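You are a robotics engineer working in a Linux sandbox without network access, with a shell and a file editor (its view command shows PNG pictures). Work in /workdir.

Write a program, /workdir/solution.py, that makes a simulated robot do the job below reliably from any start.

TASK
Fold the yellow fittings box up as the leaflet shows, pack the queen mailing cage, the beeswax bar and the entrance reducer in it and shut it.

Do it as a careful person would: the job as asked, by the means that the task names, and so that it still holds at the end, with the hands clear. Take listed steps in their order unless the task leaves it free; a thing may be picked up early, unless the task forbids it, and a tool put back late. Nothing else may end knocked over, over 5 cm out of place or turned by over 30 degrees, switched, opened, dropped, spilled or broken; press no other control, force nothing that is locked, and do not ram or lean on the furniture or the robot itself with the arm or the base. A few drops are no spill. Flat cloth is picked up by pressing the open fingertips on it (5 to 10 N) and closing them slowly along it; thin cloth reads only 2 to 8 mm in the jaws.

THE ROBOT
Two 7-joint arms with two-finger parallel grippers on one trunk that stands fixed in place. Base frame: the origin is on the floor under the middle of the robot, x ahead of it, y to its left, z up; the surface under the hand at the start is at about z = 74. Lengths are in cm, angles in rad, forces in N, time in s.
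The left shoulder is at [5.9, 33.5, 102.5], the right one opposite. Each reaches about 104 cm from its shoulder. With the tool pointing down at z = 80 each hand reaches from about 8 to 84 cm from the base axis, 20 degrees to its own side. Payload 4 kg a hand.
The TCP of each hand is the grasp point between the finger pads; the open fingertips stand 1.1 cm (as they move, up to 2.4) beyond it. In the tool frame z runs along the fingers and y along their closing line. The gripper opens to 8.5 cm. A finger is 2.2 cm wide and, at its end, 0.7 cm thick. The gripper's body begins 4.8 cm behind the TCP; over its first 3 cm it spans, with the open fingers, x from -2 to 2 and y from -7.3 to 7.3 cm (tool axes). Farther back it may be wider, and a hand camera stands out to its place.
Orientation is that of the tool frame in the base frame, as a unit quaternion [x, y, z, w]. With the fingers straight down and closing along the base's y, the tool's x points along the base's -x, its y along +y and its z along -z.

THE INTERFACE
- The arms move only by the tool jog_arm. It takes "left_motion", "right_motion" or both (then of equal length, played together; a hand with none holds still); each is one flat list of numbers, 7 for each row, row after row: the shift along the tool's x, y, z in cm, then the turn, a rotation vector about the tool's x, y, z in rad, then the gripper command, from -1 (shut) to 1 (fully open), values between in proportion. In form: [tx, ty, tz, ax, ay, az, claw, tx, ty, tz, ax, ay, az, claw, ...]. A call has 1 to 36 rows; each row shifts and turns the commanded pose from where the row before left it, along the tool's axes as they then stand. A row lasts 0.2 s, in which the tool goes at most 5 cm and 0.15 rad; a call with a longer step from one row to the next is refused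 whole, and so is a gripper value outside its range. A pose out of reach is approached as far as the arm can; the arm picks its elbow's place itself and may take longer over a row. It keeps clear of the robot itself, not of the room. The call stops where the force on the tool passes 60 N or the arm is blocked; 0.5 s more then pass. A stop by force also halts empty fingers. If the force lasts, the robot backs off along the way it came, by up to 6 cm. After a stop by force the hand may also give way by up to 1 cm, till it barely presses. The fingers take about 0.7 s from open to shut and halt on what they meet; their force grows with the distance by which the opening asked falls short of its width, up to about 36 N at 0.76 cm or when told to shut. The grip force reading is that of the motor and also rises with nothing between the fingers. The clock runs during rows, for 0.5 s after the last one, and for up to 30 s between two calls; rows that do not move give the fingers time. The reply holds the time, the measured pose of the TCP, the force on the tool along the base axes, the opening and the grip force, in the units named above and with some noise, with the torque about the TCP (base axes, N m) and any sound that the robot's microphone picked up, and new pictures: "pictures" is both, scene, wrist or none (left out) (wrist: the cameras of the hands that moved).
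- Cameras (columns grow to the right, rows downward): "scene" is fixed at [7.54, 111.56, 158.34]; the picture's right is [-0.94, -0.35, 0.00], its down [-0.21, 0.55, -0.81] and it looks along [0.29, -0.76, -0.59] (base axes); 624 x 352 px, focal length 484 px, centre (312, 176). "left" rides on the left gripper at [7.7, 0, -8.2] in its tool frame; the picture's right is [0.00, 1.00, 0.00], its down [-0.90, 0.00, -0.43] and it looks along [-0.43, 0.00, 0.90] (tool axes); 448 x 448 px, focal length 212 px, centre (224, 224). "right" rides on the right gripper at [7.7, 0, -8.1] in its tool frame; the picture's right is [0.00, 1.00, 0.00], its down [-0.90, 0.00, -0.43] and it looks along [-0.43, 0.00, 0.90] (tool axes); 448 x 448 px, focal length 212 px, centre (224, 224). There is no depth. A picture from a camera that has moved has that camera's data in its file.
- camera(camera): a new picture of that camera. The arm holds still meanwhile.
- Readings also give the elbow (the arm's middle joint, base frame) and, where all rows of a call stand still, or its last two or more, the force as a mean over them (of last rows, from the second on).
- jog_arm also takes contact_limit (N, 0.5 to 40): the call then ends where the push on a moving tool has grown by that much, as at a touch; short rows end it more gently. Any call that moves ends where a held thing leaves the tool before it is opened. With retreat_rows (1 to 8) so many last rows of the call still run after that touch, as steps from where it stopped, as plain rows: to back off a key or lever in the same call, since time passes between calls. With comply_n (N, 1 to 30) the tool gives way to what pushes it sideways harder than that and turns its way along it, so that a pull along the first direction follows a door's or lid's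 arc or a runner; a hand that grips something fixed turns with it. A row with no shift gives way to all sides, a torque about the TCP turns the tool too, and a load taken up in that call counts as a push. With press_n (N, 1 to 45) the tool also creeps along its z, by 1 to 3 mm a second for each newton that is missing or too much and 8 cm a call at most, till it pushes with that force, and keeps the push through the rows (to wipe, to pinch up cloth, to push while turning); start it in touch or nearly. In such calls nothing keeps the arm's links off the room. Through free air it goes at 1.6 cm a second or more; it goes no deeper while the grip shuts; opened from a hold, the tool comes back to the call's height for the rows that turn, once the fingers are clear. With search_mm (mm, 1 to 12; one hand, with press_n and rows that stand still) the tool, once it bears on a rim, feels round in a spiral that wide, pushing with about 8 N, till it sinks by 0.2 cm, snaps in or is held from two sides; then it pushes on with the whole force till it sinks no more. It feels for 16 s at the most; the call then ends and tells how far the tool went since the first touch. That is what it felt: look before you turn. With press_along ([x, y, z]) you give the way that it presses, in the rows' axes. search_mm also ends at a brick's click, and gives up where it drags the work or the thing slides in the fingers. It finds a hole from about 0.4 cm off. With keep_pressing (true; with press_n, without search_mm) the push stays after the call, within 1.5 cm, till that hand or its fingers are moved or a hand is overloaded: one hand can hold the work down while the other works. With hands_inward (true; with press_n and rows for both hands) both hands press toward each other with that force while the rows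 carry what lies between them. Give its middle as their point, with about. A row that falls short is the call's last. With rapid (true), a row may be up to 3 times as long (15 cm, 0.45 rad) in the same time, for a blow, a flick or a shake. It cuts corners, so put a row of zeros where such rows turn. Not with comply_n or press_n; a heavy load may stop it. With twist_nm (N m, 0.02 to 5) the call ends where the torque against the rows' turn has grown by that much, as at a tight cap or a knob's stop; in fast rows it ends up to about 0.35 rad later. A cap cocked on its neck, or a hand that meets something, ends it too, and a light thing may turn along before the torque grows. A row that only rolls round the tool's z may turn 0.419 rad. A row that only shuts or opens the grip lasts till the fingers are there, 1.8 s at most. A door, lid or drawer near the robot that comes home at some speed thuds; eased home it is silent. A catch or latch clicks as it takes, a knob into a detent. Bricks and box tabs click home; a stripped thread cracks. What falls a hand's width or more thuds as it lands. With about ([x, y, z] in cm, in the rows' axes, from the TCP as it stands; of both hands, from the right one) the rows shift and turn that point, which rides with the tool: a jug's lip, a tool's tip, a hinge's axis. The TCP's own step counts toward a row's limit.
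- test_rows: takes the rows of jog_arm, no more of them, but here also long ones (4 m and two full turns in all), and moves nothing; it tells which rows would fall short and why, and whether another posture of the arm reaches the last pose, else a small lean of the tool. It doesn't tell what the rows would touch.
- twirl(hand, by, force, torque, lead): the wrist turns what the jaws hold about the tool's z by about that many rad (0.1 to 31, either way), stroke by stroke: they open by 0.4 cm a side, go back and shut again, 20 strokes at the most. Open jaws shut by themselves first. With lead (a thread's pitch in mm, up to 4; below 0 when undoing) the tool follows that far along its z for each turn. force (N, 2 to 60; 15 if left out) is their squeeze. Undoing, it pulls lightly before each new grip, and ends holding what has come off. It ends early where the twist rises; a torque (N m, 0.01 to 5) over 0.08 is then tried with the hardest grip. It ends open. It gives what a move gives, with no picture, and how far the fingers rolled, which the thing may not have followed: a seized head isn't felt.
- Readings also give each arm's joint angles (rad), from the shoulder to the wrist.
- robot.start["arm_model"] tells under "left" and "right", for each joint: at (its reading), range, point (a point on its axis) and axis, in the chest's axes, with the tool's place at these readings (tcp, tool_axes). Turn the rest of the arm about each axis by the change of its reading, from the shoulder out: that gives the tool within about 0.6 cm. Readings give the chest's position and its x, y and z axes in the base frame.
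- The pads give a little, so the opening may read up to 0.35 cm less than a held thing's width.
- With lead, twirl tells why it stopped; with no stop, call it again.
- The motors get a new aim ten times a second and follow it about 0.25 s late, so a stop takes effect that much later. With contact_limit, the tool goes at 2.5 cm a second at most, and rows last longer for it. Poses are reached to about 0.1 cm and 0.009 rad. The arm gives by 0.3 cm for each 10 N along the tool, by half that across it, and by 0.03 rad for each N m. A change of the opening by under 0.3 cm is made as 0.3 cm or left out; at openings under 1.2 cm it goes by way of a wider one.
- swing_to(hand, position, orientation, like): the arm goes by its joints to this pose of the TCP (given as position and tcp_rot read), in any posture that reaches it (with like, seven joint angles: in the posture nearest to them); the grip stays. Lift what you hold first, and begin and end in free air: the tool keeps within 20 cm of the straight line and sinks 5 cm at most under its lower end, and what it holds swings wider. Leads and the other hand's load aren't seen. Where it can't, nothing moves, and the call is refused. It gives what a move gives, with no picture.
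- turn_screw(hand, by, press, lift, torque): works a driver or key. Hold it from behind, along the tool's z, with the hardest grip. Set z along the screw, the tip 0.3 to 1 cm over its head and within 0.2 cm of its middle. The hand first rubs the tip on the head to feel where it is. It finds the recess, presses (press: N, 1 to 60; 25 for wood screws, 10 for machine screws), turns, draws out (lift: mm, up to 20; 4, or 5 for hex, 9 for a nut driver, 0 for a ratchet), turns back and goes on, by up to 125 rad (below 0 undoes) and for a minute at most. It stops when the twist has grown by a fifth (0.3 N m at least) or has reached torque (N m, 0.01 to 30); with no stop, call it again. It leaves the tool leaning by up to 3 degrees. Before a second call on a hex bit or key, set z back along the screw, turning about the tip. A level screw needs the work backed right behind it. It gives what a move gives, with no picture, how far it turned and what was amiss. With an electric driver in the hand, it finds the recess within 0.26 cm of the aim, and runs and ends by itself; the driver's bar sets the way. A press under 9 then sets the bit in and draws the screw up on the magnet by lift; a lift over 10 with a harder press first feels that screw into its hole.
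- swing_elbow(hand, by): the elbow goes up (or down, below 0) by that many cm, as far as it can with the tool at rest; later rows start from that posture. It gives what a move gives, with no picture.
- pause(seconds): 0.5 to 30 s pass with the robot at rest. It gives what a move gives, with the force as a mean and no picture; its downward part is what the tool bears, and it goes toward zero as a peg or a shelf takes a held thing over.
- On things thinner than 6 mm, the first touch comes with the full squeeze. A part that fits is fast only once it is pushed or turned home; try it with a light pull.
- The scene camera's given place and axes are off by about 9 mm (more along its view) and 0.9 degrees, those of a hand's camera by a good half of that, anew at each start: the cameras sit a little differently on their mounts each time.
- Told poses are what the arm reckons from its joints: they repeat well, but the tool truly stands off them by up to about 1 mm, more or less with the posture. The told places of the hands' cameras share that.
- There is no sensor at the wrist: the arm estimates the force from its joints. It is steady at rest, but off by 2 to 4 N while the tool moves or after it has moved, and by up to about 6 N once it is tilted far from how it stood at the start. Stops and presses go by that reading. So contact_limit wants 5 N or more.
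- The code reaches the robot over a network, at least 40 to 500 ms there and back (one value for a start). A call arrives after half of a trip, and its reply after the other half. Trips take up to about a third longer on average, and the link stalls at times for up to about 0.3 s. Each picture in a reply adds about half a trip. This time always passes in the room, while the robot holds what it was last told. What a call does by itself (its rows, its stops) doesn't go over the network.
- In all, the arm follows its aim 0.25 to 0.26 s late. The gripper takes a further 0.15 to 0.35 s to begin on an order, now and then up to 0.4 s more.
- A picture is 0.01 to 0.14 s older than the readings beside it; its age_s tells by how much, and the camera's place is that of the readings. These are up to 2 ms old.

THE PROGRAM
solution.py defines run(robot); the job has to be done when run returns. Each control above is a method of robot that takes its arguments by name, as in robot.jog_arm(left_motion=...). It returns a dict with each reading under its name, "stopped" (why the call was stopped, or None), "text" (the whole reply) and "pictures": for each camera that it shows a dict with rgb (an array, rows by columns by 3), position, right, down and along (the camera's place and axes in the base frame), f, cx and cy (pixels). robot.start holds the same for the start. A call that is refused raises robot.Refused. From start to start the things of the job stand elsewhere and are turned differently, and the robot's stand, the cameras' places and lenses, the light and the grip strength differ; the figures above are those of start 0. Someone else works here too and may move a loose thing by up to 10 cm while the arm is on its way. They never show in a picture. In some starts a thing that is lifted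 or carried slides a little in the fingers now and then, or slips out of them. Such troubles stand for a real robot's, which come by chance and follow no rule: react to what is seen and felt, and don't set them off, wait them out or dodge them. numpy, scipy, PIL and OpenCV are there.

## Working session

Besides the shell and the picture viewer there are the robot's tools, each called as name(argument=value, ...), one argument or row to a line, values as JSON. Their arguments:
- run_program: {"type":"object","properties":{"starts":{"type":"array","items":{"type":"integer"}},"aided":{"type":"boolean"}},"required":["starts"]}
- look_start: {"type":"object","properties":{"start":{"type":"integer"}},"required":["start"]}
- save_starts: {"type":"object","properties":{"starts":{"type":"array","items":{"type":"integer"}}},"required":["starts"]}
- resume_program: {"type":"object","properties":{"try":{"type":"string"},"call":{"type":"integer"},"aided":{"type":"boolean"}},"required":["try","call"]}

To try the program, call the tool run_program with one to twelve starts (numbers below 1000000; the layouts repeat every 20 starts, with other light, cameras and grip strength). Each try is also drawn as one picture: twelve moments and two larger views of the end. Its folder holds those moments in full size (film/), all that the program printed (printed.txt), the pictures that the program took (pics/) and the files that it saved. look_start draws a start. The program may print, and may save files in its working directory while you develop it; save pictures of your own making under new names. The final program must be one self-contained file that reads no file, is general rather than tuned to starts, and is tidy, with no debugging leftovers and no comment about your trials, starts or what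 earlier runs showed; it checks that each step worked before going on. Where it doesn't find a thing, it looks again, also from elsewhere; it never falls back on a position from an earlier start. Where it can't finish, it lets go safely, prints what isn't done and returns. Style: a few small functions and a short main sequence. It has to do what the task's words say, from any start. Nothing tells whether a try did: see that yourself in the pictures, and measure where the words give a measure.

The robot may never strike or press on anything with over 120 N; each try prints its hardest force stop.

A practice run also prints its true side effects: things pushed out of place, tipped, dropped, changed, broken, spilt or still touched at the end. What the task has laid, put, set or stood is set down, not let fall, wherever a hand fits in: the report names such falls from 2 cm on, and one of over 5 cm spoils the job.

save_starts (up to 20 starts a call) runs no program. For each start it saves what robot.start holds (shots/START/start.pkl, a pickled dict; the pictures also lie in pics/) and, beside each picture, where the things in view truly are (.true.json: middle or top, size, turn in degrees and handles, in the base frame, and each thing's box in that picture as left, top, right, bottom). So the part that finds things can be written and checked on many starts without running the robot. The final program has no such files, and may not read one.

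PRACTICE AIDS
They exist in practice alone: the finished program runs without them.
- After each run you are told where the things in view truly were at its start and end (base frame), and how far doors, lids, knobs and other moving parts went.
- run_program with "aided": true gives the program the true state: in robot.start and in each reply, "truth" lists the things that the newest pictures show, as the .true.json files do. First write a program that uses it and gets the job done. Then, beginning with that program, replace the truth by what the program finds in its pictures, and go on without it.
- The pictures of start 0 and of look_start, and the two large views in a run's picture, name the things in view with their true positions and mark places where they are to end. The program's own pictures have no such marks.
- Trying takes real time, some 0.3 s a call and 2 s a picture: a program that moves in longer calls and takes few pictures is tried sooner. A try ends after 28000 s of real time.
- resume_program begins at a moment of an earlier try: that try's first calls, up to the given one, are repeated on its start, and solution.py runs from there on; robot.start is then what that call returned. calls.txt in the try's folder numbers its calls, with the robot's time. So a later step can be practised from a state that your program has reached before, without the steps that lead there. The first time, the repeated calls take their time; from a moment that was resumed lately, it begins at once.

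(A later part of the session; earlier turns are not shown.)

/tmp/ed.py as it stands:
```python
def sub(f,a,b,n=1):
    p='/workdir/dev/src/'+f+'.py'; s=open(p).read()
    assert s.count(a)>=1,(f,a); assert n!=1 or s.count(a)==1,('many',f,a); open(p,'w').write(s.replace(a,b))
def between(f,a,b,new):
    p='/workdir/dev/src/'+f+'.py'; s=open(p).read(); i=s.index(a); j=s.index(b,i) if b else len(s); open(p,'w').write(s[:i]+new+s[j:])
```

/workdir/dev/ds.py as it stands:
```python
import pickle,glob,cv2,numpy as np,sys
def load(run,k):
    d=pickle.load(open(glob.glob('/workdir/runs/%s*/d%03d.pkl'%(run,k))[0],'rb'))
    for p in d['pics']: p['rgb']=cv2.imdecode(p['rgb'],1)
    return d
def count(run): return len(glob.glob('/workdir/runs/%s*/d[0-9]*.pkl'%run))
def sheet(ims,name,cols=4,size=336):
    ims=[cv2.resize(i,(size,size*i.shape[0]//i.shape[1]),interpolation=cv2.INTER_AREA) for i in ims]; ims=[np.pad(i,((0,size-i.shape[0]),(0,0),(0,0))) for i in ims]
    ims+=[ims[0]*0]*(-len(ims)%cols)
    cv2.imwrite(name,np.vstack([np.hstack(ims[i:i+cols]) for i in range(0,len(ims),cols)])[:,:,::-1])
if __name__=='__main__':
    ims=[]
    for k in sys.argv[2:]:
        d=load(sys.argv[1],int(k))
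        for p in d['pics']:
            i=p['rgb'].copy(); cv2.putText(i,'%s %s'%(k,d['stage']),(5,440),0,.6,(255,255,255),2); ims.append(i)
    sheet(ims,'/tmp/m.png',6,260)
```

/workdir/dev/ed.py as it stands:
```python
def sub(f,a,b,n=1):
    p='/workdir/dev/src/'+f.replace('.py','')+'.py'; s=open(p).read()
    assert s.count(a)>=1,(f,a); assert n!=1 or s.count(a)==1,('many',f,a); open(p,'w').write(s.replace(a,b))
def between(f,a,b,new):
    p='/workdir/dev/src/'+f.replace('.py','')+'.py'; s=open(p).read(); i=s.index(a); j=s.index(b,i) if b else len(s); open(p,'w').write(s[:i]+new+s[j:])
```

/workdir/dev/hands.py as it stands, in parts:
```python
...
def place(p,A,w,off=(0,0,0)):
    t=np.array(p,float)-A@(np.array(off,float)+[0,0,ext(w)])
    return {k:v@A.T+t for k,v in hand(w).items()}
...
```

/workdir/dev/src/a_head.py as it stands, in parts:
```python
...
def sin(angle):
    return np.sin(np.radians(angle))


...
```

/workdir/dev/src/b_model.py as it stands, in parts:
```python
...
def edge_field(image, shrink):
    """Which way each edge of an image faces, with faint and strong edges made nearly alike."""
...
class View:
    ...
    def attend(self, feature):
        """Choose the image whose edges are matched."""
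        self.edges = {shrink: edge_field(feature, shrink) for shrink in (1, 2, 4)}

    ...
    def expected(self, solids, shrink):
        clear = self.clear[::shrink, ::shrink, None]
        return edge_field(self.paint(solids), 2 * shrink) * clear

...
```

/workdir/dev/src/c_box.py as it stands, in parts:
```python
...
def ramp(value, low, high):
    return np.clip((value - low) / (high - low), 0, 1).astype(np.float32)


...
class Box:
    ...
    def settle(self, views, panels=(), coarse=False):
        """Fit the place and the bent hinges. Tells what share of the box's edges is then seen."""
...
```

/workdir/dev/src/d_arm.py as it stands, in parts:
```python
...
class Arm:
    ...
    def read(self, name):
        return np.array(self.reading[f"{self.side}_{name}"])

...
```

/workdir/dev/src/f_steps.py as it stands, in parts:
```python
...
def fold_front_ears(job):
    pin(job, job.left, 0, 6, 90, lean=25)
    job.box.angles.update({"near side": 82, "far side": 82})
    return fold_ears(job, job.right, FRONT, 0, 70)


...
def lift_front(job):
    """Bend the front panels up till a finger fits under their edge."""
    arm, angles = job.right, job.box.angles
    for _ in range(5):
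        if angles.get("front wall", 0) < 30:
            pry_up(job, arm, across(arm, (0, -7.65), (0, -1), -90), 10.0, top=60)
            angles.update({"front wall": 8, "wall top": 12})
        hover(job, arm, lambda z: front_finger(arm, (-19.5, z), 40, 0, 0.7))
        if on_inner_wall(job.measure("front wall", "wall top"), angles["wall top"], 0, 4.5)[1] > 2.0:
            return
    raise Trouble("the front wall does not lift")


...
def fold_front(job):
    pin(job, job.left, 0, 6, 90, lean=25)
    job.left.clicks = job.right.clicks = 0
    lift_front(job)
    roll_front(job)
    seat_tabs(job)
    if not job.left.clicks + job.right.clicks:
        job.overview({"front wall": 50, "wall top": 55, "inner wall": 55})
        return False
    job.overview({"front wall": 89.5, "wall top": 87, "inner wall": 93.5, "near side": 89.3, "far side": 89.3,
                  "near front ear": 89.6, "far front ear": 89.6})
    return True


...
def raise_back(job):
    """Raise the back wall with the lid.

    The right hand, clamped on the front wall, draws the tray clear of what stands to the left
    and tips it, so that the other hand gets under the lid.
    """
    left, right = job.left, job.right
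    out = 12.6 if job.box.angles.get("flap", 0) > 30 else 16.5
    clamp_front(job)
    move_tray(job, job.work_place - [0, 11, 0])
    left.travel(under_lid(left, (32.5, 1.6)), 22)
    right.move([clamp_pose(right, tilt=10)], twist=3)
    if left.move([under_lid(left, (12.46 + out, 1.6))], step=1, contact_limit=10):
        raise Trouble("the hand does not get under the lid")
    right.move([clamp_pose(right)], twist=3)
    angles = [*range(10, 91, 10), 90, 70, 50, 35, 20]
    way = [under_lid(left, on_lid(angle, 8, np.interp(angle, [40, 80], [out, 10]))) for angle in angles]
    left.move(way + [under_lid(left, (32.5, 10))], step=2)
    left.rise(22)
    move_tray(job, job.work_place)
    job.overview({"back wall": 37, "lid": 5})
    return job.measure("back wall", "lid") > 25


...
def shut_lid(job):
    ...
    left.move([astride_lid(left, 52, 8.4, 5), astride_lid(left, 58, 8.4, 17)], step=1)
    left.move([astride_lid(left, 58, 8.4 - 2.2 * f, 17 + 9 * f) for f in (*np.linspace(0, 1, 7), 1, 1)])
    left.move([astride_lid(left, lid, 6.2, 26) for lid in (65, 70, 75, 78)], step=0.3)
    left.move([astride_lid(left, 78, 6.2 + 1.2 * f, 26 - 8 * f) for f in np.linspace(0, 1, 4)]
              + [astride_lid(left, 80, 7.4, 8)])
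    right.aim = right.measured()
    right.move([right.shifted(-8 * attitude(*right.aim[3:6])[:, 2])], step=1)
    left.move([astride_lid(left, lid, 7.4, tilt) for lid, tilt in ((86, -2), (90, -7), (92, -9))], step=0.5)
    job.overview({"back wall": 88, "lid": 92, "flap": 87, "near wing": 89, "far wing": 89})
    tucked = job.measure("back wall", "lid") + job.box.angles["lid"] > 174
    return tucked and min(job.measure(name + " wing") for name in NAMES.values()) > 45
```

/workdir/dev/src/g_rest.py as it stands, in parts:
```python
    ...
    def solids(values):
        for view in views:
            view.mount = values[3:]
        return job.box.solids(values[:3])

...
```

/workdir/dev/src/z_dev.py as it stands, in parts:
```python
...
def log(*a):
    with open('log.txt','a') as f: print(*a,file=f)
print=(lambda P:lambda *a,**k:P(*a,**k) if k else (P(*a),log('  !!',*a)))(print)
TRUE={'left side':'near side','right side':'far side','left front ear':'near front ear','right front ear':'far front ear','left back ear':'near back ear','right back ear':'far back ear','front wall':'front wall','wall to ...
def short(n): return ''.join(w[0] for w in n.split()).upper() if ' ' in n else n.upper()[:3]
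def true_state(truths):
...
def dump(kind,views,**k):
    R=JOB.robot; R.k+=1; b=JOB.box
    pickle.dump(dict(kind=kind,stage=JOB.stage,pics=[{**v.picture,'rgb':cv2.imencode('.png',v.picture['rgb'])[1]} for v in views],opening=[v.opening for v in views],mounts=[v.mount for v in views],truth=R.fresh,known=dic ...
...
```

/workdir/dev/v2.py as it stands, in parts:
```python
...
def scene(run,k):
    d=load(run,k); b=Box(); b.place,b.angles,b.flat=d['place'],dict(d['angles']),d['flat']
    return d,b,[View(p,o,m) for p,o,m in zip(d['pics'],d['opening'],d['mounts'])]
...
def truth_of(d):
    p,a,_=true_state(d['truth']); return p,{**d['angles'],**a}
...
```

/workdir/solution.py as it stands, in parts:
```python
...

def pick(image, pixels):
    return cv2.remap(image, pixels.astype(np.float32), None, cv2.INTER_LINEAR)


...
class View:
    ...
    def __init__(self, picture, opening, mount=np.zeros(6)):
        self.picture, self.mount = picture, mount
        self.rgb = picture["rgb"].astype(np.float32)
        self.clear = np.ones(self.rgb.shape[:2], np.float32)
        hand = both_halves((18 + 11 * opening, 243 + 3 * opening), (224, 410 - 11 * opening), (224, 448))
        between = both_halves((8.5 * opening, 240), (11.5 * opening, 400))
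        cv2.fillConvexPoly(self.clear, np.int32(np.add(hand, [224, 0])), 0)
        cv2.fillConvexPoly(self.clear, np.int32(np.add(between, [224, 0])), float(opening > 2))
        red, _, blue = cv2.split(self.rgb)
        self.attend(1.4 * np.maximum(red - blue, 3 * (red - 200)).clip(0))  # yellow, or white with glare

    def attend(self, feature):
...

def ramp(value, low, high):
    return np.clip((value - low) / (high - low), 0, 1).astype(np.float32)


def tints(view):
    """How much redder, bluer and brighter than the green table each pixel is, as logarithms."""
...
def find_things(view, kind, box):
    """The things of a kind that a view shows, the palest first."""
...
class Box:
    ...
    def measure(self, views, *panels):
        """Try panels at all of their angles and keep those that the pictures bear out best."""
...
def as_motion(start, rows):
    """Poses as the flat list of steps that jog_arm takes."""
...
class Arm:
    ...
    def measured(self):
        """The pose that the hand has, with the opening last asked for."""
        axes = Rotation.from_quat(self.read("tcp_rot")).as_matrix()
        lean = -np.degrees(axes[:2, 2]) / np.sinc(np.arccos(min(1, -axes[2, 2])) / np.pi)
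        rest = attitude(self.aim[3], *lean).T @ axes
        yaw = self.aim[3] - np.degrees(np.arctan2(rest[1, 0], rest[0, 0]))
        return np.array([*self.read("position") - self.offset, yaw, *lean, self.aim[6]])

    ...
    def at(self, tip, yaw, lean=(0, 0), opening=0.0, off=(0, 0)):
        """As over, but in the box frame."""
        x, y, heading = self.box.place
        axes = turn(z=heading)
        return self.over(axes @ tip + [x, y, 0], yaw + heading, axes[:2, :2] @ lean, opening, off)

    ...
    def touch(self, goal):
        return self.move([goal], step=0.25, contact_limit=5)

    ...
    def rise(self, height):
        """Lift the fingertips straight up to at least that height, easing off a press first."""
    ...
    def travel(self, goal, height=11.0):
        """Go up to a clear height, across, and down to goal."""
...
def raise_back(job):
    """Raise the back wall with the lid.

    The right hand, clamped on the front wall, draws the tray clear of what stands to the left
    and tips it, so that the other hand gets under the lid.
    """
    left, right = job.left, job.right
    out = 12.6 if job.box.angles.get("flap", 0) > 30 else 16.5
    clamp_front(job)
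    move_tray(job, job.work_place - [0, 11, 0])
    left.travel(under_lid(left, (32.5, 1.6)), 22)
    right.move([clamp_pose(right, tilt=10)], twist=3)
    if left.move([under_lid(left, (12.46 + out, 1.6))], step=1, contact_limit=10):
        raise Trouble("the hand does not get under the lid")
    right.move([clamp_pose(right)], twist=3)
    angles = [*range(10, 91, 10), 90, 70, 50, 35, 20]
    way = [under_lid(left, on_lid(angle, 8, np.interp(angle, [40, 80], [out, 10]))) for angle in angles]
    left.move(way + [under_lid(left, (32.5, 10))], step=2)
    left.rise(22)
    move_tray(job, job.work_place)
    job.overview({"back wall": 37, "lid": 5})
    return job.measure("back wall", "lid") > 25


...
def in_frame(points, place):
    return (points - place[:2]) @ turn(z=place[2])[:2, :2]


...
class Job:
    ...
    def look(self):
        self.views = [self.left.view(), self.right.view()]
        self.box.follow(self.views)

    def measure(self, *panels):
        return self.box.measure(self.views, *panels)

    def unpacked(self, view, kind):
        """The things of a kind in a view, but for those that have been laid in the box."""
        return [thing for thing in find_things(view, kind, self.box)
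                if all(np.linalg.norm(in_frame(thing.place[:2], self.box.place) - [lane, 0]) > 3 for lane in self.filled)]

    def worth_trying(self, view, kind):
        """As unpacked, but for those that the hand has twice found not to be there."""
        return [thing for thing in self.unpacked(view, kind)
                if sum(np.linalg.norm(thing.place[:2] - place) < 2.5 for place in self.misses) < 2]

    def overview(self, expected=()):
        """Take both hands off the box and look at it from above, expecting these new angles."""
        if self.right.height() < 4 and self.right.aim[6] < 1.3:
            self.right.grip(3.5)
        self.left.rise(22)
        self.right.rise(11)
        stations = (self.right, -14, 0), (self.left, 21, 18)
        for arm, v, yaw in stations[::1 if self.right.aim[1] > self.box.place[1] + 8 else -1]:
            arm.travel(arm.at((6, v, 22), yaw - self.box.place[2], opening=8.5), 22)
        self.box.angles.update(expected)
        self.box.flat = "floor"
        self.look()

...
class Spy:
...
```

View /tmp/m.png

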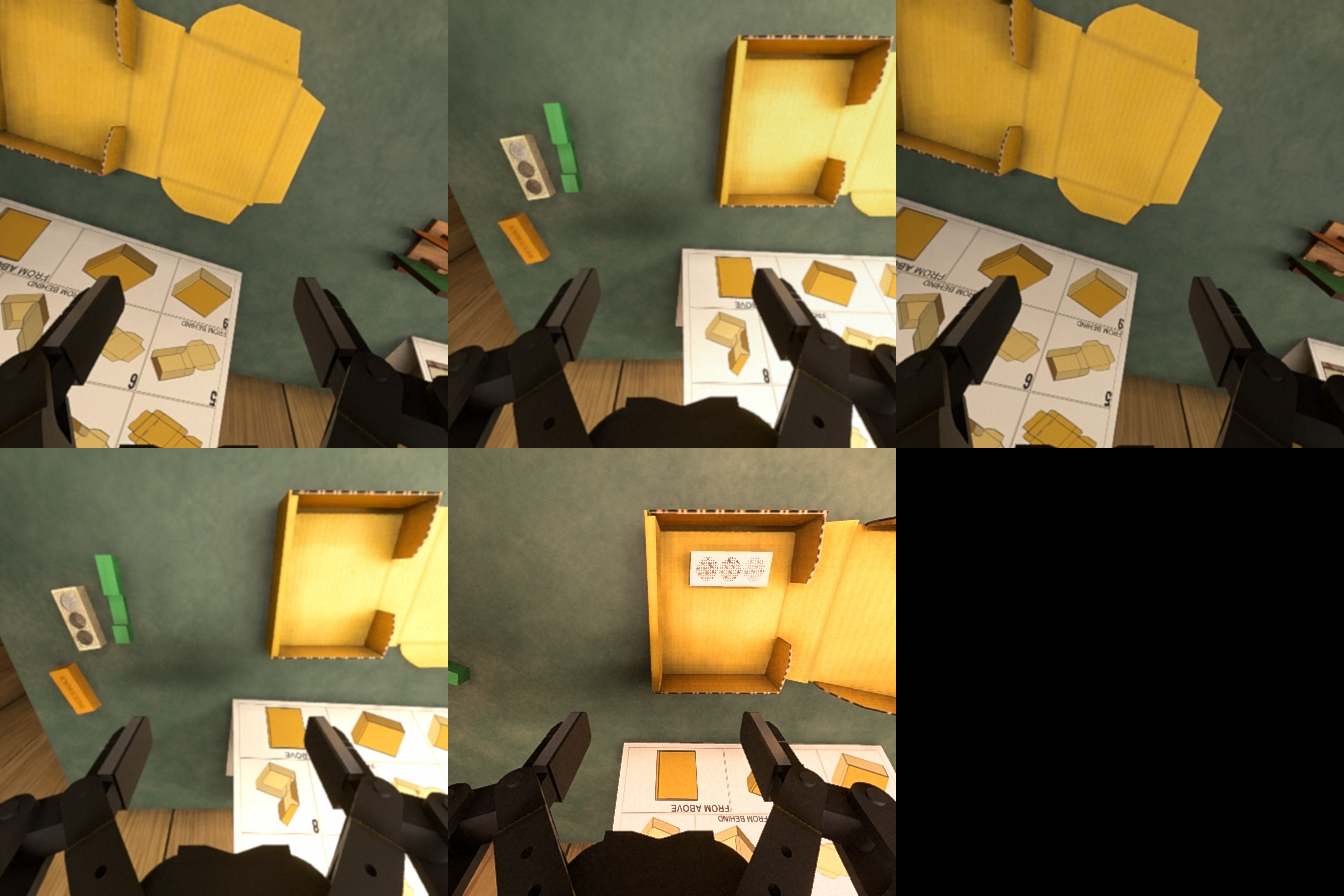

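```bash
cd /workdir && cat > dev/bench.py <<'E'
exec(open('/workdir/dev/v2.py').read())
import re,os
cv2.setNumThreads(1)
def cases(runs):
    out=[]
    for r in runs:
        for f in sorted(glob.glob('/workdir/runs/%s*/log.txt'%r)):
            run=f.split('/')[-2]
            for l in open(f):
                for m in re.finditer(r' ([A-Z]+=[^ (]+)\((\d+) q',l):
                    st=l.split(':')[0]; ps=[]
                    for p in m[1].split(','):
                        s=p.split('=')[0]
                        n={'FW':'front wall' if 'roll' in st else 'far wing','NW':'near wing','NS':'near side','FS':'far side','NFE':'near front ear','FFE':'far front ear','NBE':'near back ear','FBE':'far back ear','WT':'wall top','BW':'back wall','LID':'lid','FLA':'flap'}[s]; ps.append(n)
                    out.append((run+'/',int(m[2]),tuple(ps)))
    return out
def load(run,k):
    d=pickle.load(open(glob.glob('/workdir/runs/%s'%run.rstrip('/')+('' if run[-1]=='/' else '*')+'/d%03d.pkl'%k)[0],'rb'))
    for p in d['pics']: p['rgb']=cv2.imdecode(p['rgb'],1)
    return d
def feats(v):
    r,g,b=cv2.split(v.rgb)
    y=1.4*np.maximum(r-b,3*(r-200)).clip(0)
    return {'y':y,'r':1.4*r,'g':1.4*g,'ry':0.7*r+0.5*y,'gy':0.7*g*ramp(y,40,90)+0.5*y,'gm':(60+g)*ramp(y,30,80)}
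def one(c):
    run,k,ps=c; d,b,V=scene(run,k); P,A=truth_of(d); T=true_state(d['truth'])[1]
    b.settle(V)
    if 'ear' in ps[0] and ps[0] not in T: T[ps[0]]=85
    if any(p not in T for p in ps): return None
    spans=[range(-48,121,4) if 'ear' in p else range(0,109,4) for p in ps]
    if len(ps)==2: spans=[s[:13] if T[p]<35 else s[10:] for s,p in zip(spans,ps)]
    F=[{n:edge_field(f,2) for n,f in feats(v).items()} for v in V]; G=list(itertools.product(*spans)); E=[];S={n:[] for n in F[0]}
    for a in G:
        so=b.solids(angles=zip(ps,a)); M=[v.expected(so,2) for v in V]; E.append(sum(np.vdot(m,m) for m in M))
        for n in S: S[n].append(sum(np.vdot(m,f[n]) for m,f in zip(M,F)))
    return c,np.array(G),np.array([T[p] for p in ps]),np.array(E),{n:np.array(s) for n,s in S.items()}
if __name__=='__main__':
    from multiprocessing import Pool
    C=cases(sys.argv[2:]); print(len(C))
    with Pool(2) as p: R=[r for r in p.map(one,C,4) if r]
    pickle.dump(R,open(sys.argv[1],'wb'))
E
time OMP_NUM_THREADS=1 OPENBLAS_NUM_THREADS=1 python3 dev/bench.py /tmp/b1.pk 052 053 054
cat > dev/bench2.py <<'E'
import pickle,numpy as np,sys,collections
R=sum([pickle.load(open(f,'rb')) for f in sys.argv[1:]],[])
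for name in ['y','r','g','ry','gy','gm','y+r','y+g','y+gm']:
  for w in (0.3,0.5):
    E=collections.defaultdict(list)
    for c,G,T,X,S in R:
        s=np.mean([S[n] for n in name.split('+')],0)-w*X; e=G[s.argmax()]-T
        key=c[2][0].replace('near ','').replace('far ',''); 
        if key=='front wall': f=lambda a:4.81*np.sin(np.radians(a[0]))+5.2*np.sin(np.radians(a.sum())); e=10*np.array([f(G[s.argmax()])-f(T)])
        E[key].append(np.abs(e).max())
    print('%-5s'%name,w,' | '.join('%s %.1f/%d/%d'%(k[:7],np.mean(v),np.max(v),np.sum(np.array(v)>10)) for k,v in E.items()))
E
python3 dev/bench2.py /tmp/b1.pk
```

```text
320
y     0.3 side 1.6/7/0 | front e 1.6/2/0 | front w 2.9/19/1 | back ea 6.4/109/2 | back wa 3.7/11/2 | flap 1.7/3/0 | wing 4.8/16/12
y     0.5 side 1.6/7/0 | front e 1.5/2/0 | front w 4.9/44/2 | back ea 15.5/129/4 | back wa 4.0/11/2 | flap 1.7/3/0 | wing 5.2/28/11
r     0.3 side 2.8/81/1 | front e 2.1/5/0 | front w 2.4/19/1 | back ea 3.2/11/1 | back wa 3.2/10/1 | flap 1.9/4/0 | wing 6.0/31/18
r     0.5 side 5.8/89/3 | front e 1.8/2/0 | front w 3.1/19/1 | back ea 15.4/133/3 | back wa 3.8/10/1 | flap 1.8/3/0 | wing 8.7/133/17
g     0.3 side 11.2/81/14 | front e 2.1/5/0 | front w 2.4/19/1 | back ea 3.0/11/1 | back wa 2.7/6/0 | flap 3.5/46/1 | wing 18.0/133/37
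g     0.5 side 16.6/133/14 | front e 2.1/5/0 | front w 3.3/19/1 | back ea 7.0/133/1 | back wa 3.0/8/0 | flap 5.0/46/2 | wing 22.0/133/47
ry    0.3 side 1.5/7/0 | front e 1.8/2/0 | front w 2.9/19/1 | back ea 2.5/7/0 | back wa 3.4/10/1 | flap 1.7/3/0 | wing 4.8/16/12
ry    0.5 side 1.5/7/0 | front e 1.8/2/0 | front w 3.3/19/1 | back ea 6.1/113/1 | back wa 4.2/11/2 | flap 1.8/3/0 | wing 5.3/35/12
gy    0.3 side 1.6/7/0 | front e 1.8/2/0 | front w 2.9/19/1 | back ea 2.7/7/0 | back wa 2.8/7/0 | flap 2.0/4/0 | wing 5.1/17/14
gy    0.5 side 1.6/7/0 | front e 1.8/2/0 | front w 3.3/19/1 | back ea 2.7/7/0 | back wa 3.3/9/0 | flap 1.9/4/0 | wing 5.3/35/13
gm    0.3 side 1.5/7/0 | front e 2.1/5/0 | front w 3.6/19/1 | back ea 3.0/11/1 | back wa 2.5/5/0 | flap 2.2/6/0 | wing 5.7/24/16
gm    0.5 side 1.5/7/0 | front e 2.0/4/0 | front w 3.7/19/1 | back ea 3.0/11/1 | back wa 3.0/11/2 | flap 2.2/6/0 | wing 6.2/24/16
y+r   0.3 side 1.5/7/0 | front e 1.8/2/0 | front w 2.9/19/1 | back ea 5.8/109/1 | back wa 3.4/10/1 | flap 1.8/3/0 | wing 5.0/16/12
y+r   0.5 side 3.0/89/1 | front e 1.8/2/0 | front w 3.3/19/1 | back ea 13.8/133/3 | back wa 4.2/11/2 | flap 1.8/3/0 | wing 5.4/35/12
y+g   0.3 side 1.8/23/1 | front e 1.8/2/0 | front w 2.7/19/1 | back ea 5.8/113/1 | back wa 2.8/7/0 | flap 1.7/3/0 | wing 6.0/18/22
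y+g   0.5 side 8.6/89/5 | front e 1.8/2/0 | front w 3.2/19/1 | back ea 13.9/133/3 | back wa 3.6/9/0 | flap 1.8/3/0 | wing 8.5/133/26
y+gm  0.3 side 1.6/7/0 | front e 1.8/2/0 | front w 3.4/19/1 | back ea 2.2/7/0 | back wa 3.1/9/0 | flap 1.9/4/0 | wing 5.1/35/14
y+gm  0.5 side 1.6/7/0 | front e 1.8/2/0 | front w 3.5/19/1 | back ea 13.7/133/3 | back wa 3.5/11/1 | flap 1.8/3/0 | wing 5.3/35/13
real	1m39.316s
user	3m13.532s
sys	0m1.220s
```

```bash
cd /workdir && cat > dev/bench3.py <<'E'
exec(open('/workdir/dev/bench.py').read().split("if __name__")[0])
NM=sys.argv[1].split(',')
def two(c):
    d,b,V=scene(*c)
    if d['kind']!='look' or d['flat']!='floor': return None
    P,A=truth_of(d)
    if P is None or np.abs(P-b.place).max()>1.5: return None
    out=[];p0=b.place
    for n in NM:
        for v in V: v.attend(feats(v)[n])
        b.place=p0; q=b.settle(V); out.append([*(b.place-P),q])
    return c,d['stage'],np.array(out)
from multiprocessing import Pool
C=[(f.split('/')[-2]+'/',int(f[-7:-4])) for r in sys.argv[2:] for f in sorted(glob.glob('/workdir/runs/%s*/d[0-9]*.pkl'%r))]
with Pool(2) as p: R=[r for r in p.map(two,C,8) if r]
st=collections.defaultdict(list)
for c,s,o in R: st[s[:14]].append(o)
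for s,o in st.items():
    o=np.array(o); print('%-14s'%s,len(o),' | '.join('%s max %s q%.2f/%.2f'%(np.sqrt((o[:,i,:3]**2).mean(0)),np.abs(o[:,i,:3]).max(0).round(1),o[:,i,3].mean(),o[:,i,3].min()) for i in range(len(NM))))
E
time OMP_NUM_THREADS=1 OPENBLAS_NUM_THREADS=1 python3 dev/bench3.py y,gy,ry 053 054
```

```text
slide the blan 34 [0.05 0.09 0.19] max [0.1 0.2 0.5] q0.95/0.91 | [0.06 0.09 0.19] max [0.1 0.2 0.4] q0.96/0.93 | [0.05 0.09 0.18] max [0.1 0.2 0.4] q0.96/0.92
fold up the ne 53 [0.04 0.09 0.14] max [0.1 0.2 0.3] q0.92/0.78 | [0.05 0.08 0.15] max [0.1 0.2 0.4] q0.92/0.81 | [0.04 0.09 0.13] max [0.1 0.2 0.3] q0.91/0.75
fold up the fa 53 [0.06 0.07 0.19] max [0.2 0.2 0.5] q0.84/0.69 | [0.06 0.07 0.19] max [0.1 0.2 0.5] q0.81/0.62 | [0.05 0.07 0.19] max [0.1 0.2 0.5] q0.78/0.58
fold in the fr 40 [0.06 0.09 0.14] max [0.1 0.2 0.4] q0.82/0.57 | [0.06 0.08 0.16] max [0.1 0.2 0.4] q0.84/0.61 | [0.06 0.08 0.14] max [0.1 0.2 0.4] q0.83/0.60
roll the front 54 [0.06 0.09 0.16] max [0.1 0.2 0.3] q0.73/0.49 | [0.06 0.1  0.14] max [0.1 0.2 0.3] q0.76/0.55 | [0.06 0.09 0.14] max [0.1 0.2 0.3] q0.74/0.51
fold in the ba 43 [0.1  0.1  0.29] max [0.3 0.2 0.8] q0.68/0.51 | [0.08 0.12 0.3 ] max [0.3 0.3 0.7] q0.70/0.50 | [0.09 0.1  0.28] max [0.4 0.2 0.7] q0.68/0.48
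raise the back 22 [0.09 0.12 0.26] max [0.2 0.2 0.5] q0.67/0.58 | [0.07 0.15 0.25] max [0.2 0.2 0.5] q0.74/0.65 | [0.07 0.12 0.21] max [0.2 0.2 0.4] q0.70/0.62
lay the lid ba 20 [0.1  0.1  0.25] max [0.3 0.2 0.6] q0.64/0.54 | [0.09 0.12 0.22] max [0.3 0.2 0.6] q0.72/0.64 | [0.09 0.1  0.23] max [0.3 0.2 0.6] q0.67/0.59
crease the fla 20 [0.07 0.17 0.14] max [0.2 0.3 0.3] q0.71/0.61 | [0.08 0.19 0.14] max [0.2 0.4 0.3] q0.77/0.68 | [0.07 0.17 0.13] max [0.2 0.3 0.3] q0.73/0.64
crease the far 20 [0.07 0.15 0.2 ] max [0.2 0.3 0.4] q0.73/0.61 | [0.07 0.17 0.17] max [0.1 0.3 0.4] q0.79/0.68 | [0.07 0.15 0.18] max [0.1 0.3 0.4] q0.76/0.63
crease the nea 20 [0.07 0.15 0.22] max [0.1 0.3 0.4] q0.67/0.54 | [0.07 0.16 0.19] max [0.1 0.3 0.4] q0.75/0.64 | [0.07 0.14 0.19] max [0.1 0.3 0.4] q0.71/0.60
stand the lid  22 [0.11 0.12 0.25] max [0.3 0.2 0.5] q0.56/0.39 | [0.09 0.11 0.24] max [0.2 0.2 0.5] q0.63/0.50 | [0.1  0.11 0.24] max [0.2 0.2 0.5] q0.59/0.44
pack the queen 10 [0.06 0.14 0.1 ] max [0.1 0.2 0.2] q0.52/0.43 | [0.06 0.11 0.11] max [0.1 0.2 0.2] q0.57/0.45 | [0.06 0.11 0.11] max [0.1 0.2 0.2] q0.53/0.43
pack the beesw 12 [0.06 0.13 0.17] max [0.1 0.2 0.3] q0.59/0.45 | [0.05 0.11 0.19] max [0.1 0.2 0.4] q0.62/0.53 | [0.05 0.11 0.19] max [0.1 0.2 0.4] q0.59/0.51
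pack the entra 10 [0.06 0.08 0.22] max [0.1 0.1 0.4] q0.55/0.49 | [0.06 0.07 0.19] max [0.1 0.1 0.3] q0.56/0.48 | [0.06 0.07 0.2 ] max [0.1 0.1 0.4] q0.54/0.48
shut the lid   30 [0.05 0.11 0.19] max [0.1 0.2 0.5] q0.72/0.52 | [0.06 0.1  0.18] max [0.1 0.2 0.4] q0.75/0.61 | [0.06 0.09 0.19] max [0.1 0.2 0.5] q0.72/0.58
real	4m30.440s
user	8m50.229s
sys	0m4.141s
```

```bash
cd /workdir && awk '$1>268 && $1<345' runs/054_start9/moves.txt | cut -d'[' -f1-3 | cut -c1-90 | grep -v "travel\|rise"; sed -n '/264 roll/,/fold in the back/p' runs/054_start9/log.txt | cut -c1-150; echo; awk '$1>200 && $1<236' runs/054_start13/moves.txt | cut -d'[' -f1-3 | cut -c1-90 | grep -v "travel\|rise"; python3 - <<'E'
exec(open('/workdir/dev/v2.py').read())
ims=[]
for r,k in (('054_start9',32),('054_start9',33),('054_start9',35)):
    d,b,V=scene(r,k); print(d['stage'],d['kind'],b.place,truth_of(d)[0],{short(n):round(a) for n,a in true_state(d['truth'])[1].items()})
    for v in V: ims.append(v.picture['rgb'])
sheet(ims,'/tmp/m.png',6,300)
E
```

```text
269 touch l tip [-0.11  4.91  0.77] F [ 0. -0.  4.] w 2.94 touch 
270 press l tip [-0.04  4.9   0.71] F [-2.  2. 30.] w 3.14  
274 pry_up r tip [  0.04 -19.81   0.76] F [ 1.  2. -0.] w 2.94  
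275 touch r tip [  0.03 -19.73   0.08] F [1. 1. 0.] w 2.94 touch 
276 pry_up r tip [  0.1  -18.78   0.11] F [ -2. -16.   4.] w 3.01  
277 pry_up r tip [  0.12 -13.64   7.89] F [ 1. -2. -0.] w 2.94  
278 pry_up r tip [  0.1  -20.37   9.33] F [ 2.  2. -1.] w 2.94  
284 roll_front r tip [  4.56 -20.16   2.68] F [ 0.  1. -2.] w 0.00  
285 roll_front r tip [  4.52 -15.94   0.99] F [-1. -1. -1.] w 0.00  
286 roll_front r tip [ 4.59 -9.05  6.48] F [ 0. -1.  1.] w 5.38  
287 roll_front r tip [ 4.64 -6.04  4.4 ] F [ 0. -3.  4.] w 5.44  
288 roll_front r tip [ 4.67 -6.55  2.85] F [ 1.  1. -0.] w 2.72 touch 
289 roll_front r tip [ 4.58 -6.93  2.35] F [-1.  1.  8.] w 1.89  
294 touch l tip [-4.97 -7.03  5.33] F [0. 0. 3.] w 0.00 touch 
295 grip r tip [ 4.64 -6.91  2.36] F [ 1. -1.  0.] w 1.73  
296 press l tip [-4.9  -7.07  5.26] F [-4.  5. 35.] w 0.00  
297 grip r tip [ 4.66 -6.92  2.36] F [ 3. -1. -0.] w 1.73  
298 grip r tip [ 4.66 -6.94  2.36] F [ 2. -0. -1.] w 1.73  
299 press l tip [-4.89 -7.15  5.29] F [-4.  4. 35.] w 0.00  
300 grip r tip [ 4.68 -6.94  2.37] F [ 3.  0. -1.] w 1.73  
301 grip r tip [ 4.68 -6.94  2.37] F [ 4. -1. -1.] w 1.73  
302 press l tip [-4.87 -7.19  5.3 ] F [-4.  4. 35.] w 0.00  
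303 grip r tip [ 4.69 -6.96  2.39] F [ 3. -1. -1.] w 1.66  
304 grip r tip [ 4.58 -6.91  2.49] F [0. 1. 0.] w 3.49  
318 pin l tip [0.  5.  1.9] F [-0. -1.  2.] w 2.94  
319 touch l tip [-0.    5.04  0.77] F [ 1. -0.  2.] w 2.94 touch 
320 press l tip [0.06 5.04 0.67] F [-3.  1. 31.] w 3.07  
325 roll_front r tip [  4.58 -20.16   2.57] F [ 0.  1. -2.] w 0.00  
326 roll_front r tip [  4.54 -15.98   0.98] F [-0. -1. -1.] w 0.00  
327 roll_front r tip [ 4.51 -8.98  6.29] F [-1. -0. -1.] w 5.31  
328 roll_front r tip [ 4.62 -6.09  4.1 ] F [-0. -3.  1.] w 5.38  
329 roll_front r tip [ 4.55 -7.1   2.38] F [-2.  0. 10.] w 1.63  
334 touch l tip [-4.86 -6.77  5.26] F [-0.  0.  2.] w 0.00 touch 
335 grip r tip [ 4.64 -7.31  2.39] F [ 0. -1. -0.] w 0.96  
336 press l tip [-4.89 -6.69  4.56] F [-4.  9. 35.] w 0.00  
337 grip r tip [ 4.72 -7.54  2.36] F [ 1. -1. -2.] w 1.22  
338 grip r tip [ 4.65 -7.43  2.5 ] F [ 1.  1. -0.] w 3.52  
264 roll the front wall ov: FW=5/9,WT=20/14(32 q0.65) => False
   336 heard: click, click
312 roll the front wall ov: FW=49/51,WT=88/54(35 q0.48)
346 fold in the back ears: NBE=85(40 q0.71) FBE=86/85(40 q0.71)

204 pry_up r tip [ -0.01 -19.77   0.79] F [ 0. -1.  1.] w 3.00  
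205 touch r tip [ -0.1  -19.84   0.07] F [-1. -1.  1.] w 3.00 touch 
206 pry_up r tip [  0.08 -18.82   0.08] F [ -1. -19.   5.] w 3.00  
207 pry_up r tip [ -0.03 -13.47   7.91] F [-0. -3. -1.] w 3.00  
208 pry_up r tip [ -0.01 -20.35   9.36] F [ 0. -1.  1.] w 3.00  
214 roll_front r tip [  4.44 -20.23   2.58] F [-1.  1.  1.] w 0.00  
215 roll_front r tip [  4.45 -15.99   0.9 ] F [-0. -0.  2.] w 0.00  
216 roll_front r tip [ 4.4  -9.12  6.35] F [ 1. -2.  2.] w 5.37  
217 roll_front r tip [ 4.41 -5.97  4.53] F [-2. -3.  7.] w 5.56  
218 roll_front r tip [ 4.55 -7.45  2.16] F [ 0. -4.  8.] w 1.08  
223 touch l tip [-4.94 -7.05  5.53] F [1. 0. 2.] w 0.00 touch 
224 grip r tip [ 4.54 -7.48  2.06] F [ 1. -2. -0.] w 0.92  
225 press l tip [-4.87 -7.12  5.38] F [-3.  4. 37.] w 0.00  
226 grip r tip [ 4.53 -7.53  2.1 ] F [ 0. -1. -0.] w 1.24  
227 grip r tip [ 4.53 -7.44  2.22] F [ 0. -1. -0.] w 3.51  
roll the front wall over and seat its tabs look [44.74 20.54  2.79] [44.78 20.66  2.98] {'BW': 0, 'NS': 87, 'FS': 82, 'NBE': -40, 'FBE': -34, 'IW': 1, 'LID': 0, 'NFE': 82, 'FFE': 82, 'WT': 14, 'FW': 9}
roll the front wall over and seat its tabs look [44.84 20.7   2.75] [44.94 21.4   4.08] {'IW': 46, 'WT': 54, 'FFE': 85, 'FW': 0, 'FBE': -34, 'LID': 0, 'NFE': 87, 'FLA': 0, 'FS': 87, 'BW': 0}
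roll the front wall over and seat its tabs look [44.92 21.41  3.88] [44.98 21.38  3.87] {'BW': 0, 'FS': 87, 'NS': 90, 'FBE': -34, 'NBE': -40, 'LID': 0, 'WT': 54, 'NFE': 87, 'FFE': 85, 'IW': 46, 'FW': 51}
```

View /tmp/m.png

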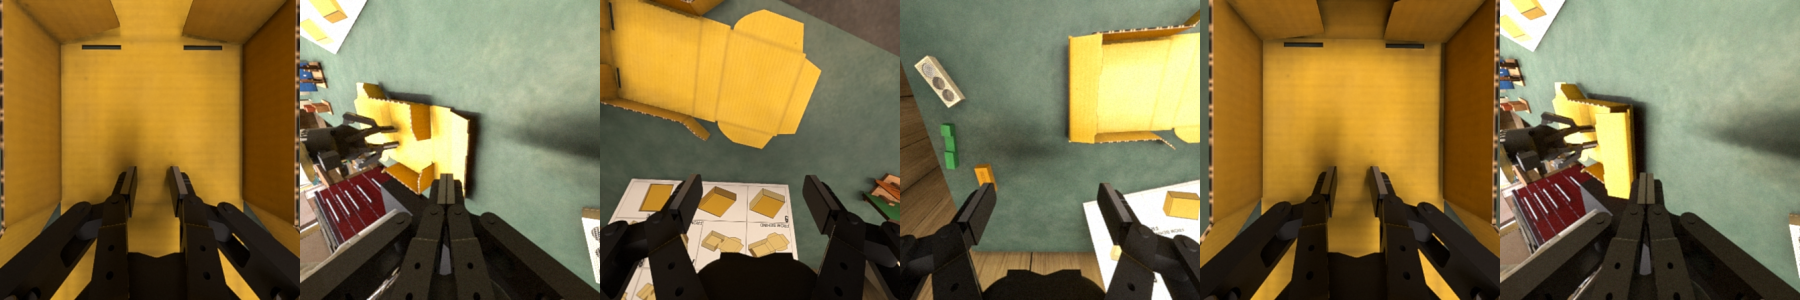

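```bash
cd /workdir && cat > /tmp/e3.py <<'E'
exec(open('/workdir/dev/ed.py').read())
sub('b_model','''        red, _, blue = cv2.split(self.rgb)
        self.attend(1.4 * np.maximum(red - blue, 3 * (red - 200)).clip(0))  # yellow, or white with glare
''','''        red, green, blue = cv2.split(self.rgb)
        yellow = np.maximum(red - blue, 3 * (red - 200)).clip(0)  # or white with glare
        self.attend(0.7 * (yellow + green * ramp(yellow, 29, 64)))
''')
sub('c_box','''def ramp(value, low, high):
    return np.clip((value - low) / (high - low), 0, 1).astype(np.float32)


''','')
sub('b_model','''def pick(image''','''def ramp(value, low, high):
    return np.clip((value - low) / (high - low), 0, 1).astype(np.float32)


def pick(image''')
sub('h_main','''        stations = (self.right, -14, 0), (self.left, 21, 18)
        for arm, v, yaw in''','''        stations = (self.right, (6, -14, 22), 0), (self.left, (2, 21, 22), 18)
        for arm, tip, yaw in''')
sub('h_main',"arm.at((6, v, 22), yaw","arm.at(tip, yaw")
between('h_main','    def unpacked','    def worth_trying','''    def unpacked(self, view, kind):
        """The things of a kind that a view shows on this side of the lid, but for those laid in the box."""
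        things = [(thing, *in_frame(thing.place[:2], self.box.place)) for thing in find_things(view, kind, self.box)]
        return [thing for thing, u, v in things if v < 8 and all(np.hypot(u - lane, v) > 3 for lane in self.filled)]

''')
sub('f_steps','return job.measure("back wall", "lid") > 25','return job.measure("back wall", "lid") > 14 and job.box.angles["back wall"] + job.box.angles["lid"] > 23')
E
python3 /tmp/e3.py && dev/mk3 "'slide'" None None runs/054_start6/state_63.pk && cat >> solution.py <<'E'

def run(robot):
    global JOB
    job=JOB=Job(Spy(robot)); R=job.robot; job.err=[np.zeros(3)]; job.stage=''; job.line=''
    job.box.place,job.box.angles,job.left.mount,job.right.mount,job.work_place,job.filled,job.right.offset=pickle.loads(STATE); job.right.aim=job.right.measured()
    box=job.box; box.place=np.array([44.2,20.2,9.2])
    for force,rows,opening,yaws,spots,d in [(15,30,3,(90,-90),((3,22),(-2,-2)),(0,0,-12)),(15,8,3,(90,-90),((3,22),(-2,-2)),(0,0,-12)),(30,30,3,(90,-90),((3,22),(-2,-2)),(0,0,-12)),
            (6,30,3,(90,-90),((3,22),(-2,-2)),(0,0,12)),(15,30,0,(90,-90),((3,22),(-2,-2)),(0,0,-12)),(15,30,3,(180,-180),((3,22),(-2,-2)),(0,0,12)),(15,30,3,(90,-90),((3,22),(-2,-12)),(1,0,-12)),(15,30,6,(90,-90),((3,22),(-2,-12)),(-1,0,12)),
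            (15,30,3,(90,-90),((3,22),(-2,-2)),(0,6,-12)),(15,30,3,(90,-90),((3,22),(-2,-2)),(0,-6,12))]:
        arms=job.left,job.right
        poses=lambda z:{a:a.at((*s,z),y,opening=opening) for a,s,y in zip(arms,spots,yaws)}
        for a in arms: a.travel(poses(11)[a])
        job.look(); P0=box.place
        for a in arms: a.travel(poses(1.5)[a]); a.touch(poses(-0.5)[a])
        ways=[]
        for s in np.linspace(0,1,rows): box.place=P0+s*np.array(d); ways.append(poses(0))
        r=R.jog_arm(**{a.side+'_motion':as_motion(ways[0][a],[w[a] for w in ways[:1]*5+ways]) for a in arms},press_n=force)
        for a in arms: a.reading=r; a.aim=a.measured()
        for a in arms: a.rise(11)
        job.look(); print(force,rows,opening,yaws,spots,d,'->',box.place-P0,np.round(r['left_force']),np.round(r['right_force']),r['stopped'])
E
```

```text
(no output)
```

resume_program(
  try="054_start6",
  call=79,
  aided=true,
)

```text
start 6: the program ran to its end; ended at 534 s after 170 calls; force stops 0; side effects: none; picture: runs/055_start6/film.png
truly, at the start (base frame, cm): yellow fittings box middle [42.0, 21.0, 74.1], turned 19.0 degrees; queen mailing cage middle [55.9, -5.0, 75.0], turned -53.0 degrees; yellow fittings box inside top [41.9, 21.2, 74.3], turned 19.0 degrees; beeswax bar middle [38.6, -7.6, 74.9], turned -87.0 degrees; entrance reducer middle [34.0, -19.5, 74.9], turned -14.0 degrees; yellow fittings box right side middle [52.5, 24.6, 74.1], turned to 0.0 degrees (shut 90.0, open 0.0); yellow fittings box right front ear middle [55.8, 14.8, 74.1], turned to -0.0 degrees (shut 90.0, open 0.0); yellow fittings box right back ear middle [49.3, 34.0, 74.1], turned to 0.0 degrees (shut 90.0, open 0.0); yellow fittings box front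 wall middle [45.2, 11.5, 74.1], turned to -0.0 degrees (shut 90.0, open 0.0); yellow fittings box back wall middle [38.8, 30.6, 74.1], turned to -0.0 degrees (shut 90.0, open 0.0); yellow fittings box wall top middle [46.1, 8.9, 74.1], turned to -0.0 degrees (shut 90.0, open 0.0); yellow fittings box inner wall middle [47.0, 6.3, 74.1], turned to 0.0 degrees (shut 90.0, open 0.0); yellow fittings box left side middle [31.5, 17.5, 74.1], turned to 0.0 degrees (shut 90.0, open 0.0); fittings box leaflet middle [75.7, 13.1, 87.3], turned -94.0 degrees; yellow fittings box right lid wing middle [45.1, 43.1, 74.1], turned to 0.0 degrees (shut 90.0, open 0.0); yellow fittings box left front ear middle [34.8, 7.8, 74.1], turned to -0.0 degrees (shut 90.0, open 0.0)
truly, at the end (base frame, cm): yellow fittings box middle [46.3, 21.7, 74.1], turned -4.0 degrees; queen mailing cage middle [50.8, -17.1, 75.0], turned -11.0 degrees; yellow fittings box inside top [46.3, 21.9, 74.3], turned -4.0 degrees; beeswax bar middle [38.6, -7.6, 74.9], turned -87.0 degrees; entrance reducer middle [34.0, -19.5, 74.9], turned -14.0 degrees; yellow fittings box lid middle [47.9, 41.3, 74.1], turned to -0.0 degrees (shut 90.0, open 0.0); yellow fittings box front wall middle [45.5, 11.7, 74.2], turned to 0.0 degrees (shut 90.0, open 0.0); yellow fittings box right lid wing middle [57.9, 40.8, 74.2], turned to 0.2 degrees (shut 90.0, open 0.0); yellow fittings box lid flap middle [48.6, 50.4, 74.2], turned to 0.4 degrees (shut 90.0, open 0.0); yellow fittings box wall top middle [45.3, 9.0, 74.2], turned to 0.1 degrees (shut 90.0, open 0.0); yellow fittings box left side middle [35.3, 22.6, 74.2], turned to 0.1 degrees (shut 90.0, open 0.0); yellow fittings box back wall middle [47.1, 31.8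, 74.1], turned to 0.0 degrees (shut 90.0, open 0.0); yellow fittings box left front ear middle [34.5, 12.4, 74.2], turned to 0.1 degrees (shut 90.0, open 0.0); yellow fittings box inner wall middle [45.1, 6.3, 74.2], turned to 0.0 degrees (shut 90.0, open 0.0); yellow fittings box left lid wing middle [37.9, 42.4, 74.2], turned to 0.5 degrees (shut 90.0, open 0.0); yellow fittings box right side middle [57.4, 20.9, 74.2], turned to 0.2 degrees (shut 90.0, open 0.0)
truly, parts that move: yellow fittings box right side turns from 90 (shut) to 0 (open) degrees: 0 at the start, 0 to 0.2 on the way, 0.2 at the end; yellow fittings box right front ear turns from 90 (shut) to 0 (open) degrees: -0 at the start, -0 to 0.1 on the way, 0.1 at the end; yellow fittings box right back ear turns from 90 (shut) to 0 (open) degrees: 0 at the start, 0 to 0.3 on the way, 0.2 at the end; yellow fittings box front wall turns from 90 (shut) to 0 (open) degrees: -0 at the start, -0 to 0.1 on the way, 0 at the end; yellow fittings box back wall turns from 90 (shut) to 0 (open) degrees: -0 at the start, -0 to -0 on the way, 0 at the end; yellow fittings box wall top turns from 90 (shut) to 0 (open) degrees: -0 at the start, -0 to 0.2 on the way, 0.1 at the end; yellow fittings box inner wall turns from 90 (shut) to 0 (open) degrees: 0 at the start, 0 to 0 on the way, 0 at the end; yellow fittings box left side turns from 90 (shut) to 0 (open) degrees: 0 at the start, 0 to 0.1 on the way, 0.1 at the end
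15 30 3 (90, -90) ((3, 22), (-2, -2)) (0, 0, -12) -> [ 0.4   0.21 -3.76] [-10.   2.  14.] [ 3. -2. 14.] None
15 8 3 (90, -90) ((3, 22), (-2, -2)) (0, 0, -12) -> [ 0.31  0.18 -3.65] [-9.  4. 15.] [ 3. -3. 15.] None
30 30 3 (90, -90) ((3, 22), (-2, -2)) (0, 0, -12) -> [ 0.68  0.27 -4.67] [-19.   5.  30.] [ 2. -5. 29.] None
6 30 3 (90, -90) ((3, 22), (-2, -2)) (0, 0, 12) -> [-0.04  0.01  1.6 ] [ 4. -1.  8.] [-2.  2.  6.] None
15 30 0 (90, -90) ((3, 22), (-2, -2)) (0, 0, -12) -> [ 0.09  0.22 -1.79] [-8.  4. 16.] [ 1. -3. 16.] None
15 30 3 (180, -180) ((3, 22), (-2, -2)) (0, 0, 12) -> [ 0.05 -0.06  0.7 ] [ 9. -0. 16.] [-5.  1. 15.] None
15 30 3 (90, -90) ((3, 22), (-2, -12)) (1, 0, -12) -> [ 1.04  0.21 -7.44] [-10.   2.  13.] [ 4. -4. 15.] None
15 30 6 (90, -90) ((3, 22), (-2, -12)) (-1, 0, 12) -> [-0.58  0.02  6.8 ] [ 8. -4. 17.] [-6.  2. 15.] None
15 30 3 (90, -90) ((3, 22), (-2, -2)) (0, 6, -12) -> [ 0.64  4.6  -8.1 ] [-7. -6. 16.] [ 1. -5. 15.] None
15 30 3 (90, -90) ((3, 22), (-2, -2)) (0, -6, 12) -> [-0.39 -4.08  6.49] [ 5.  7. 14.] [-1.  4. 16.] None
```

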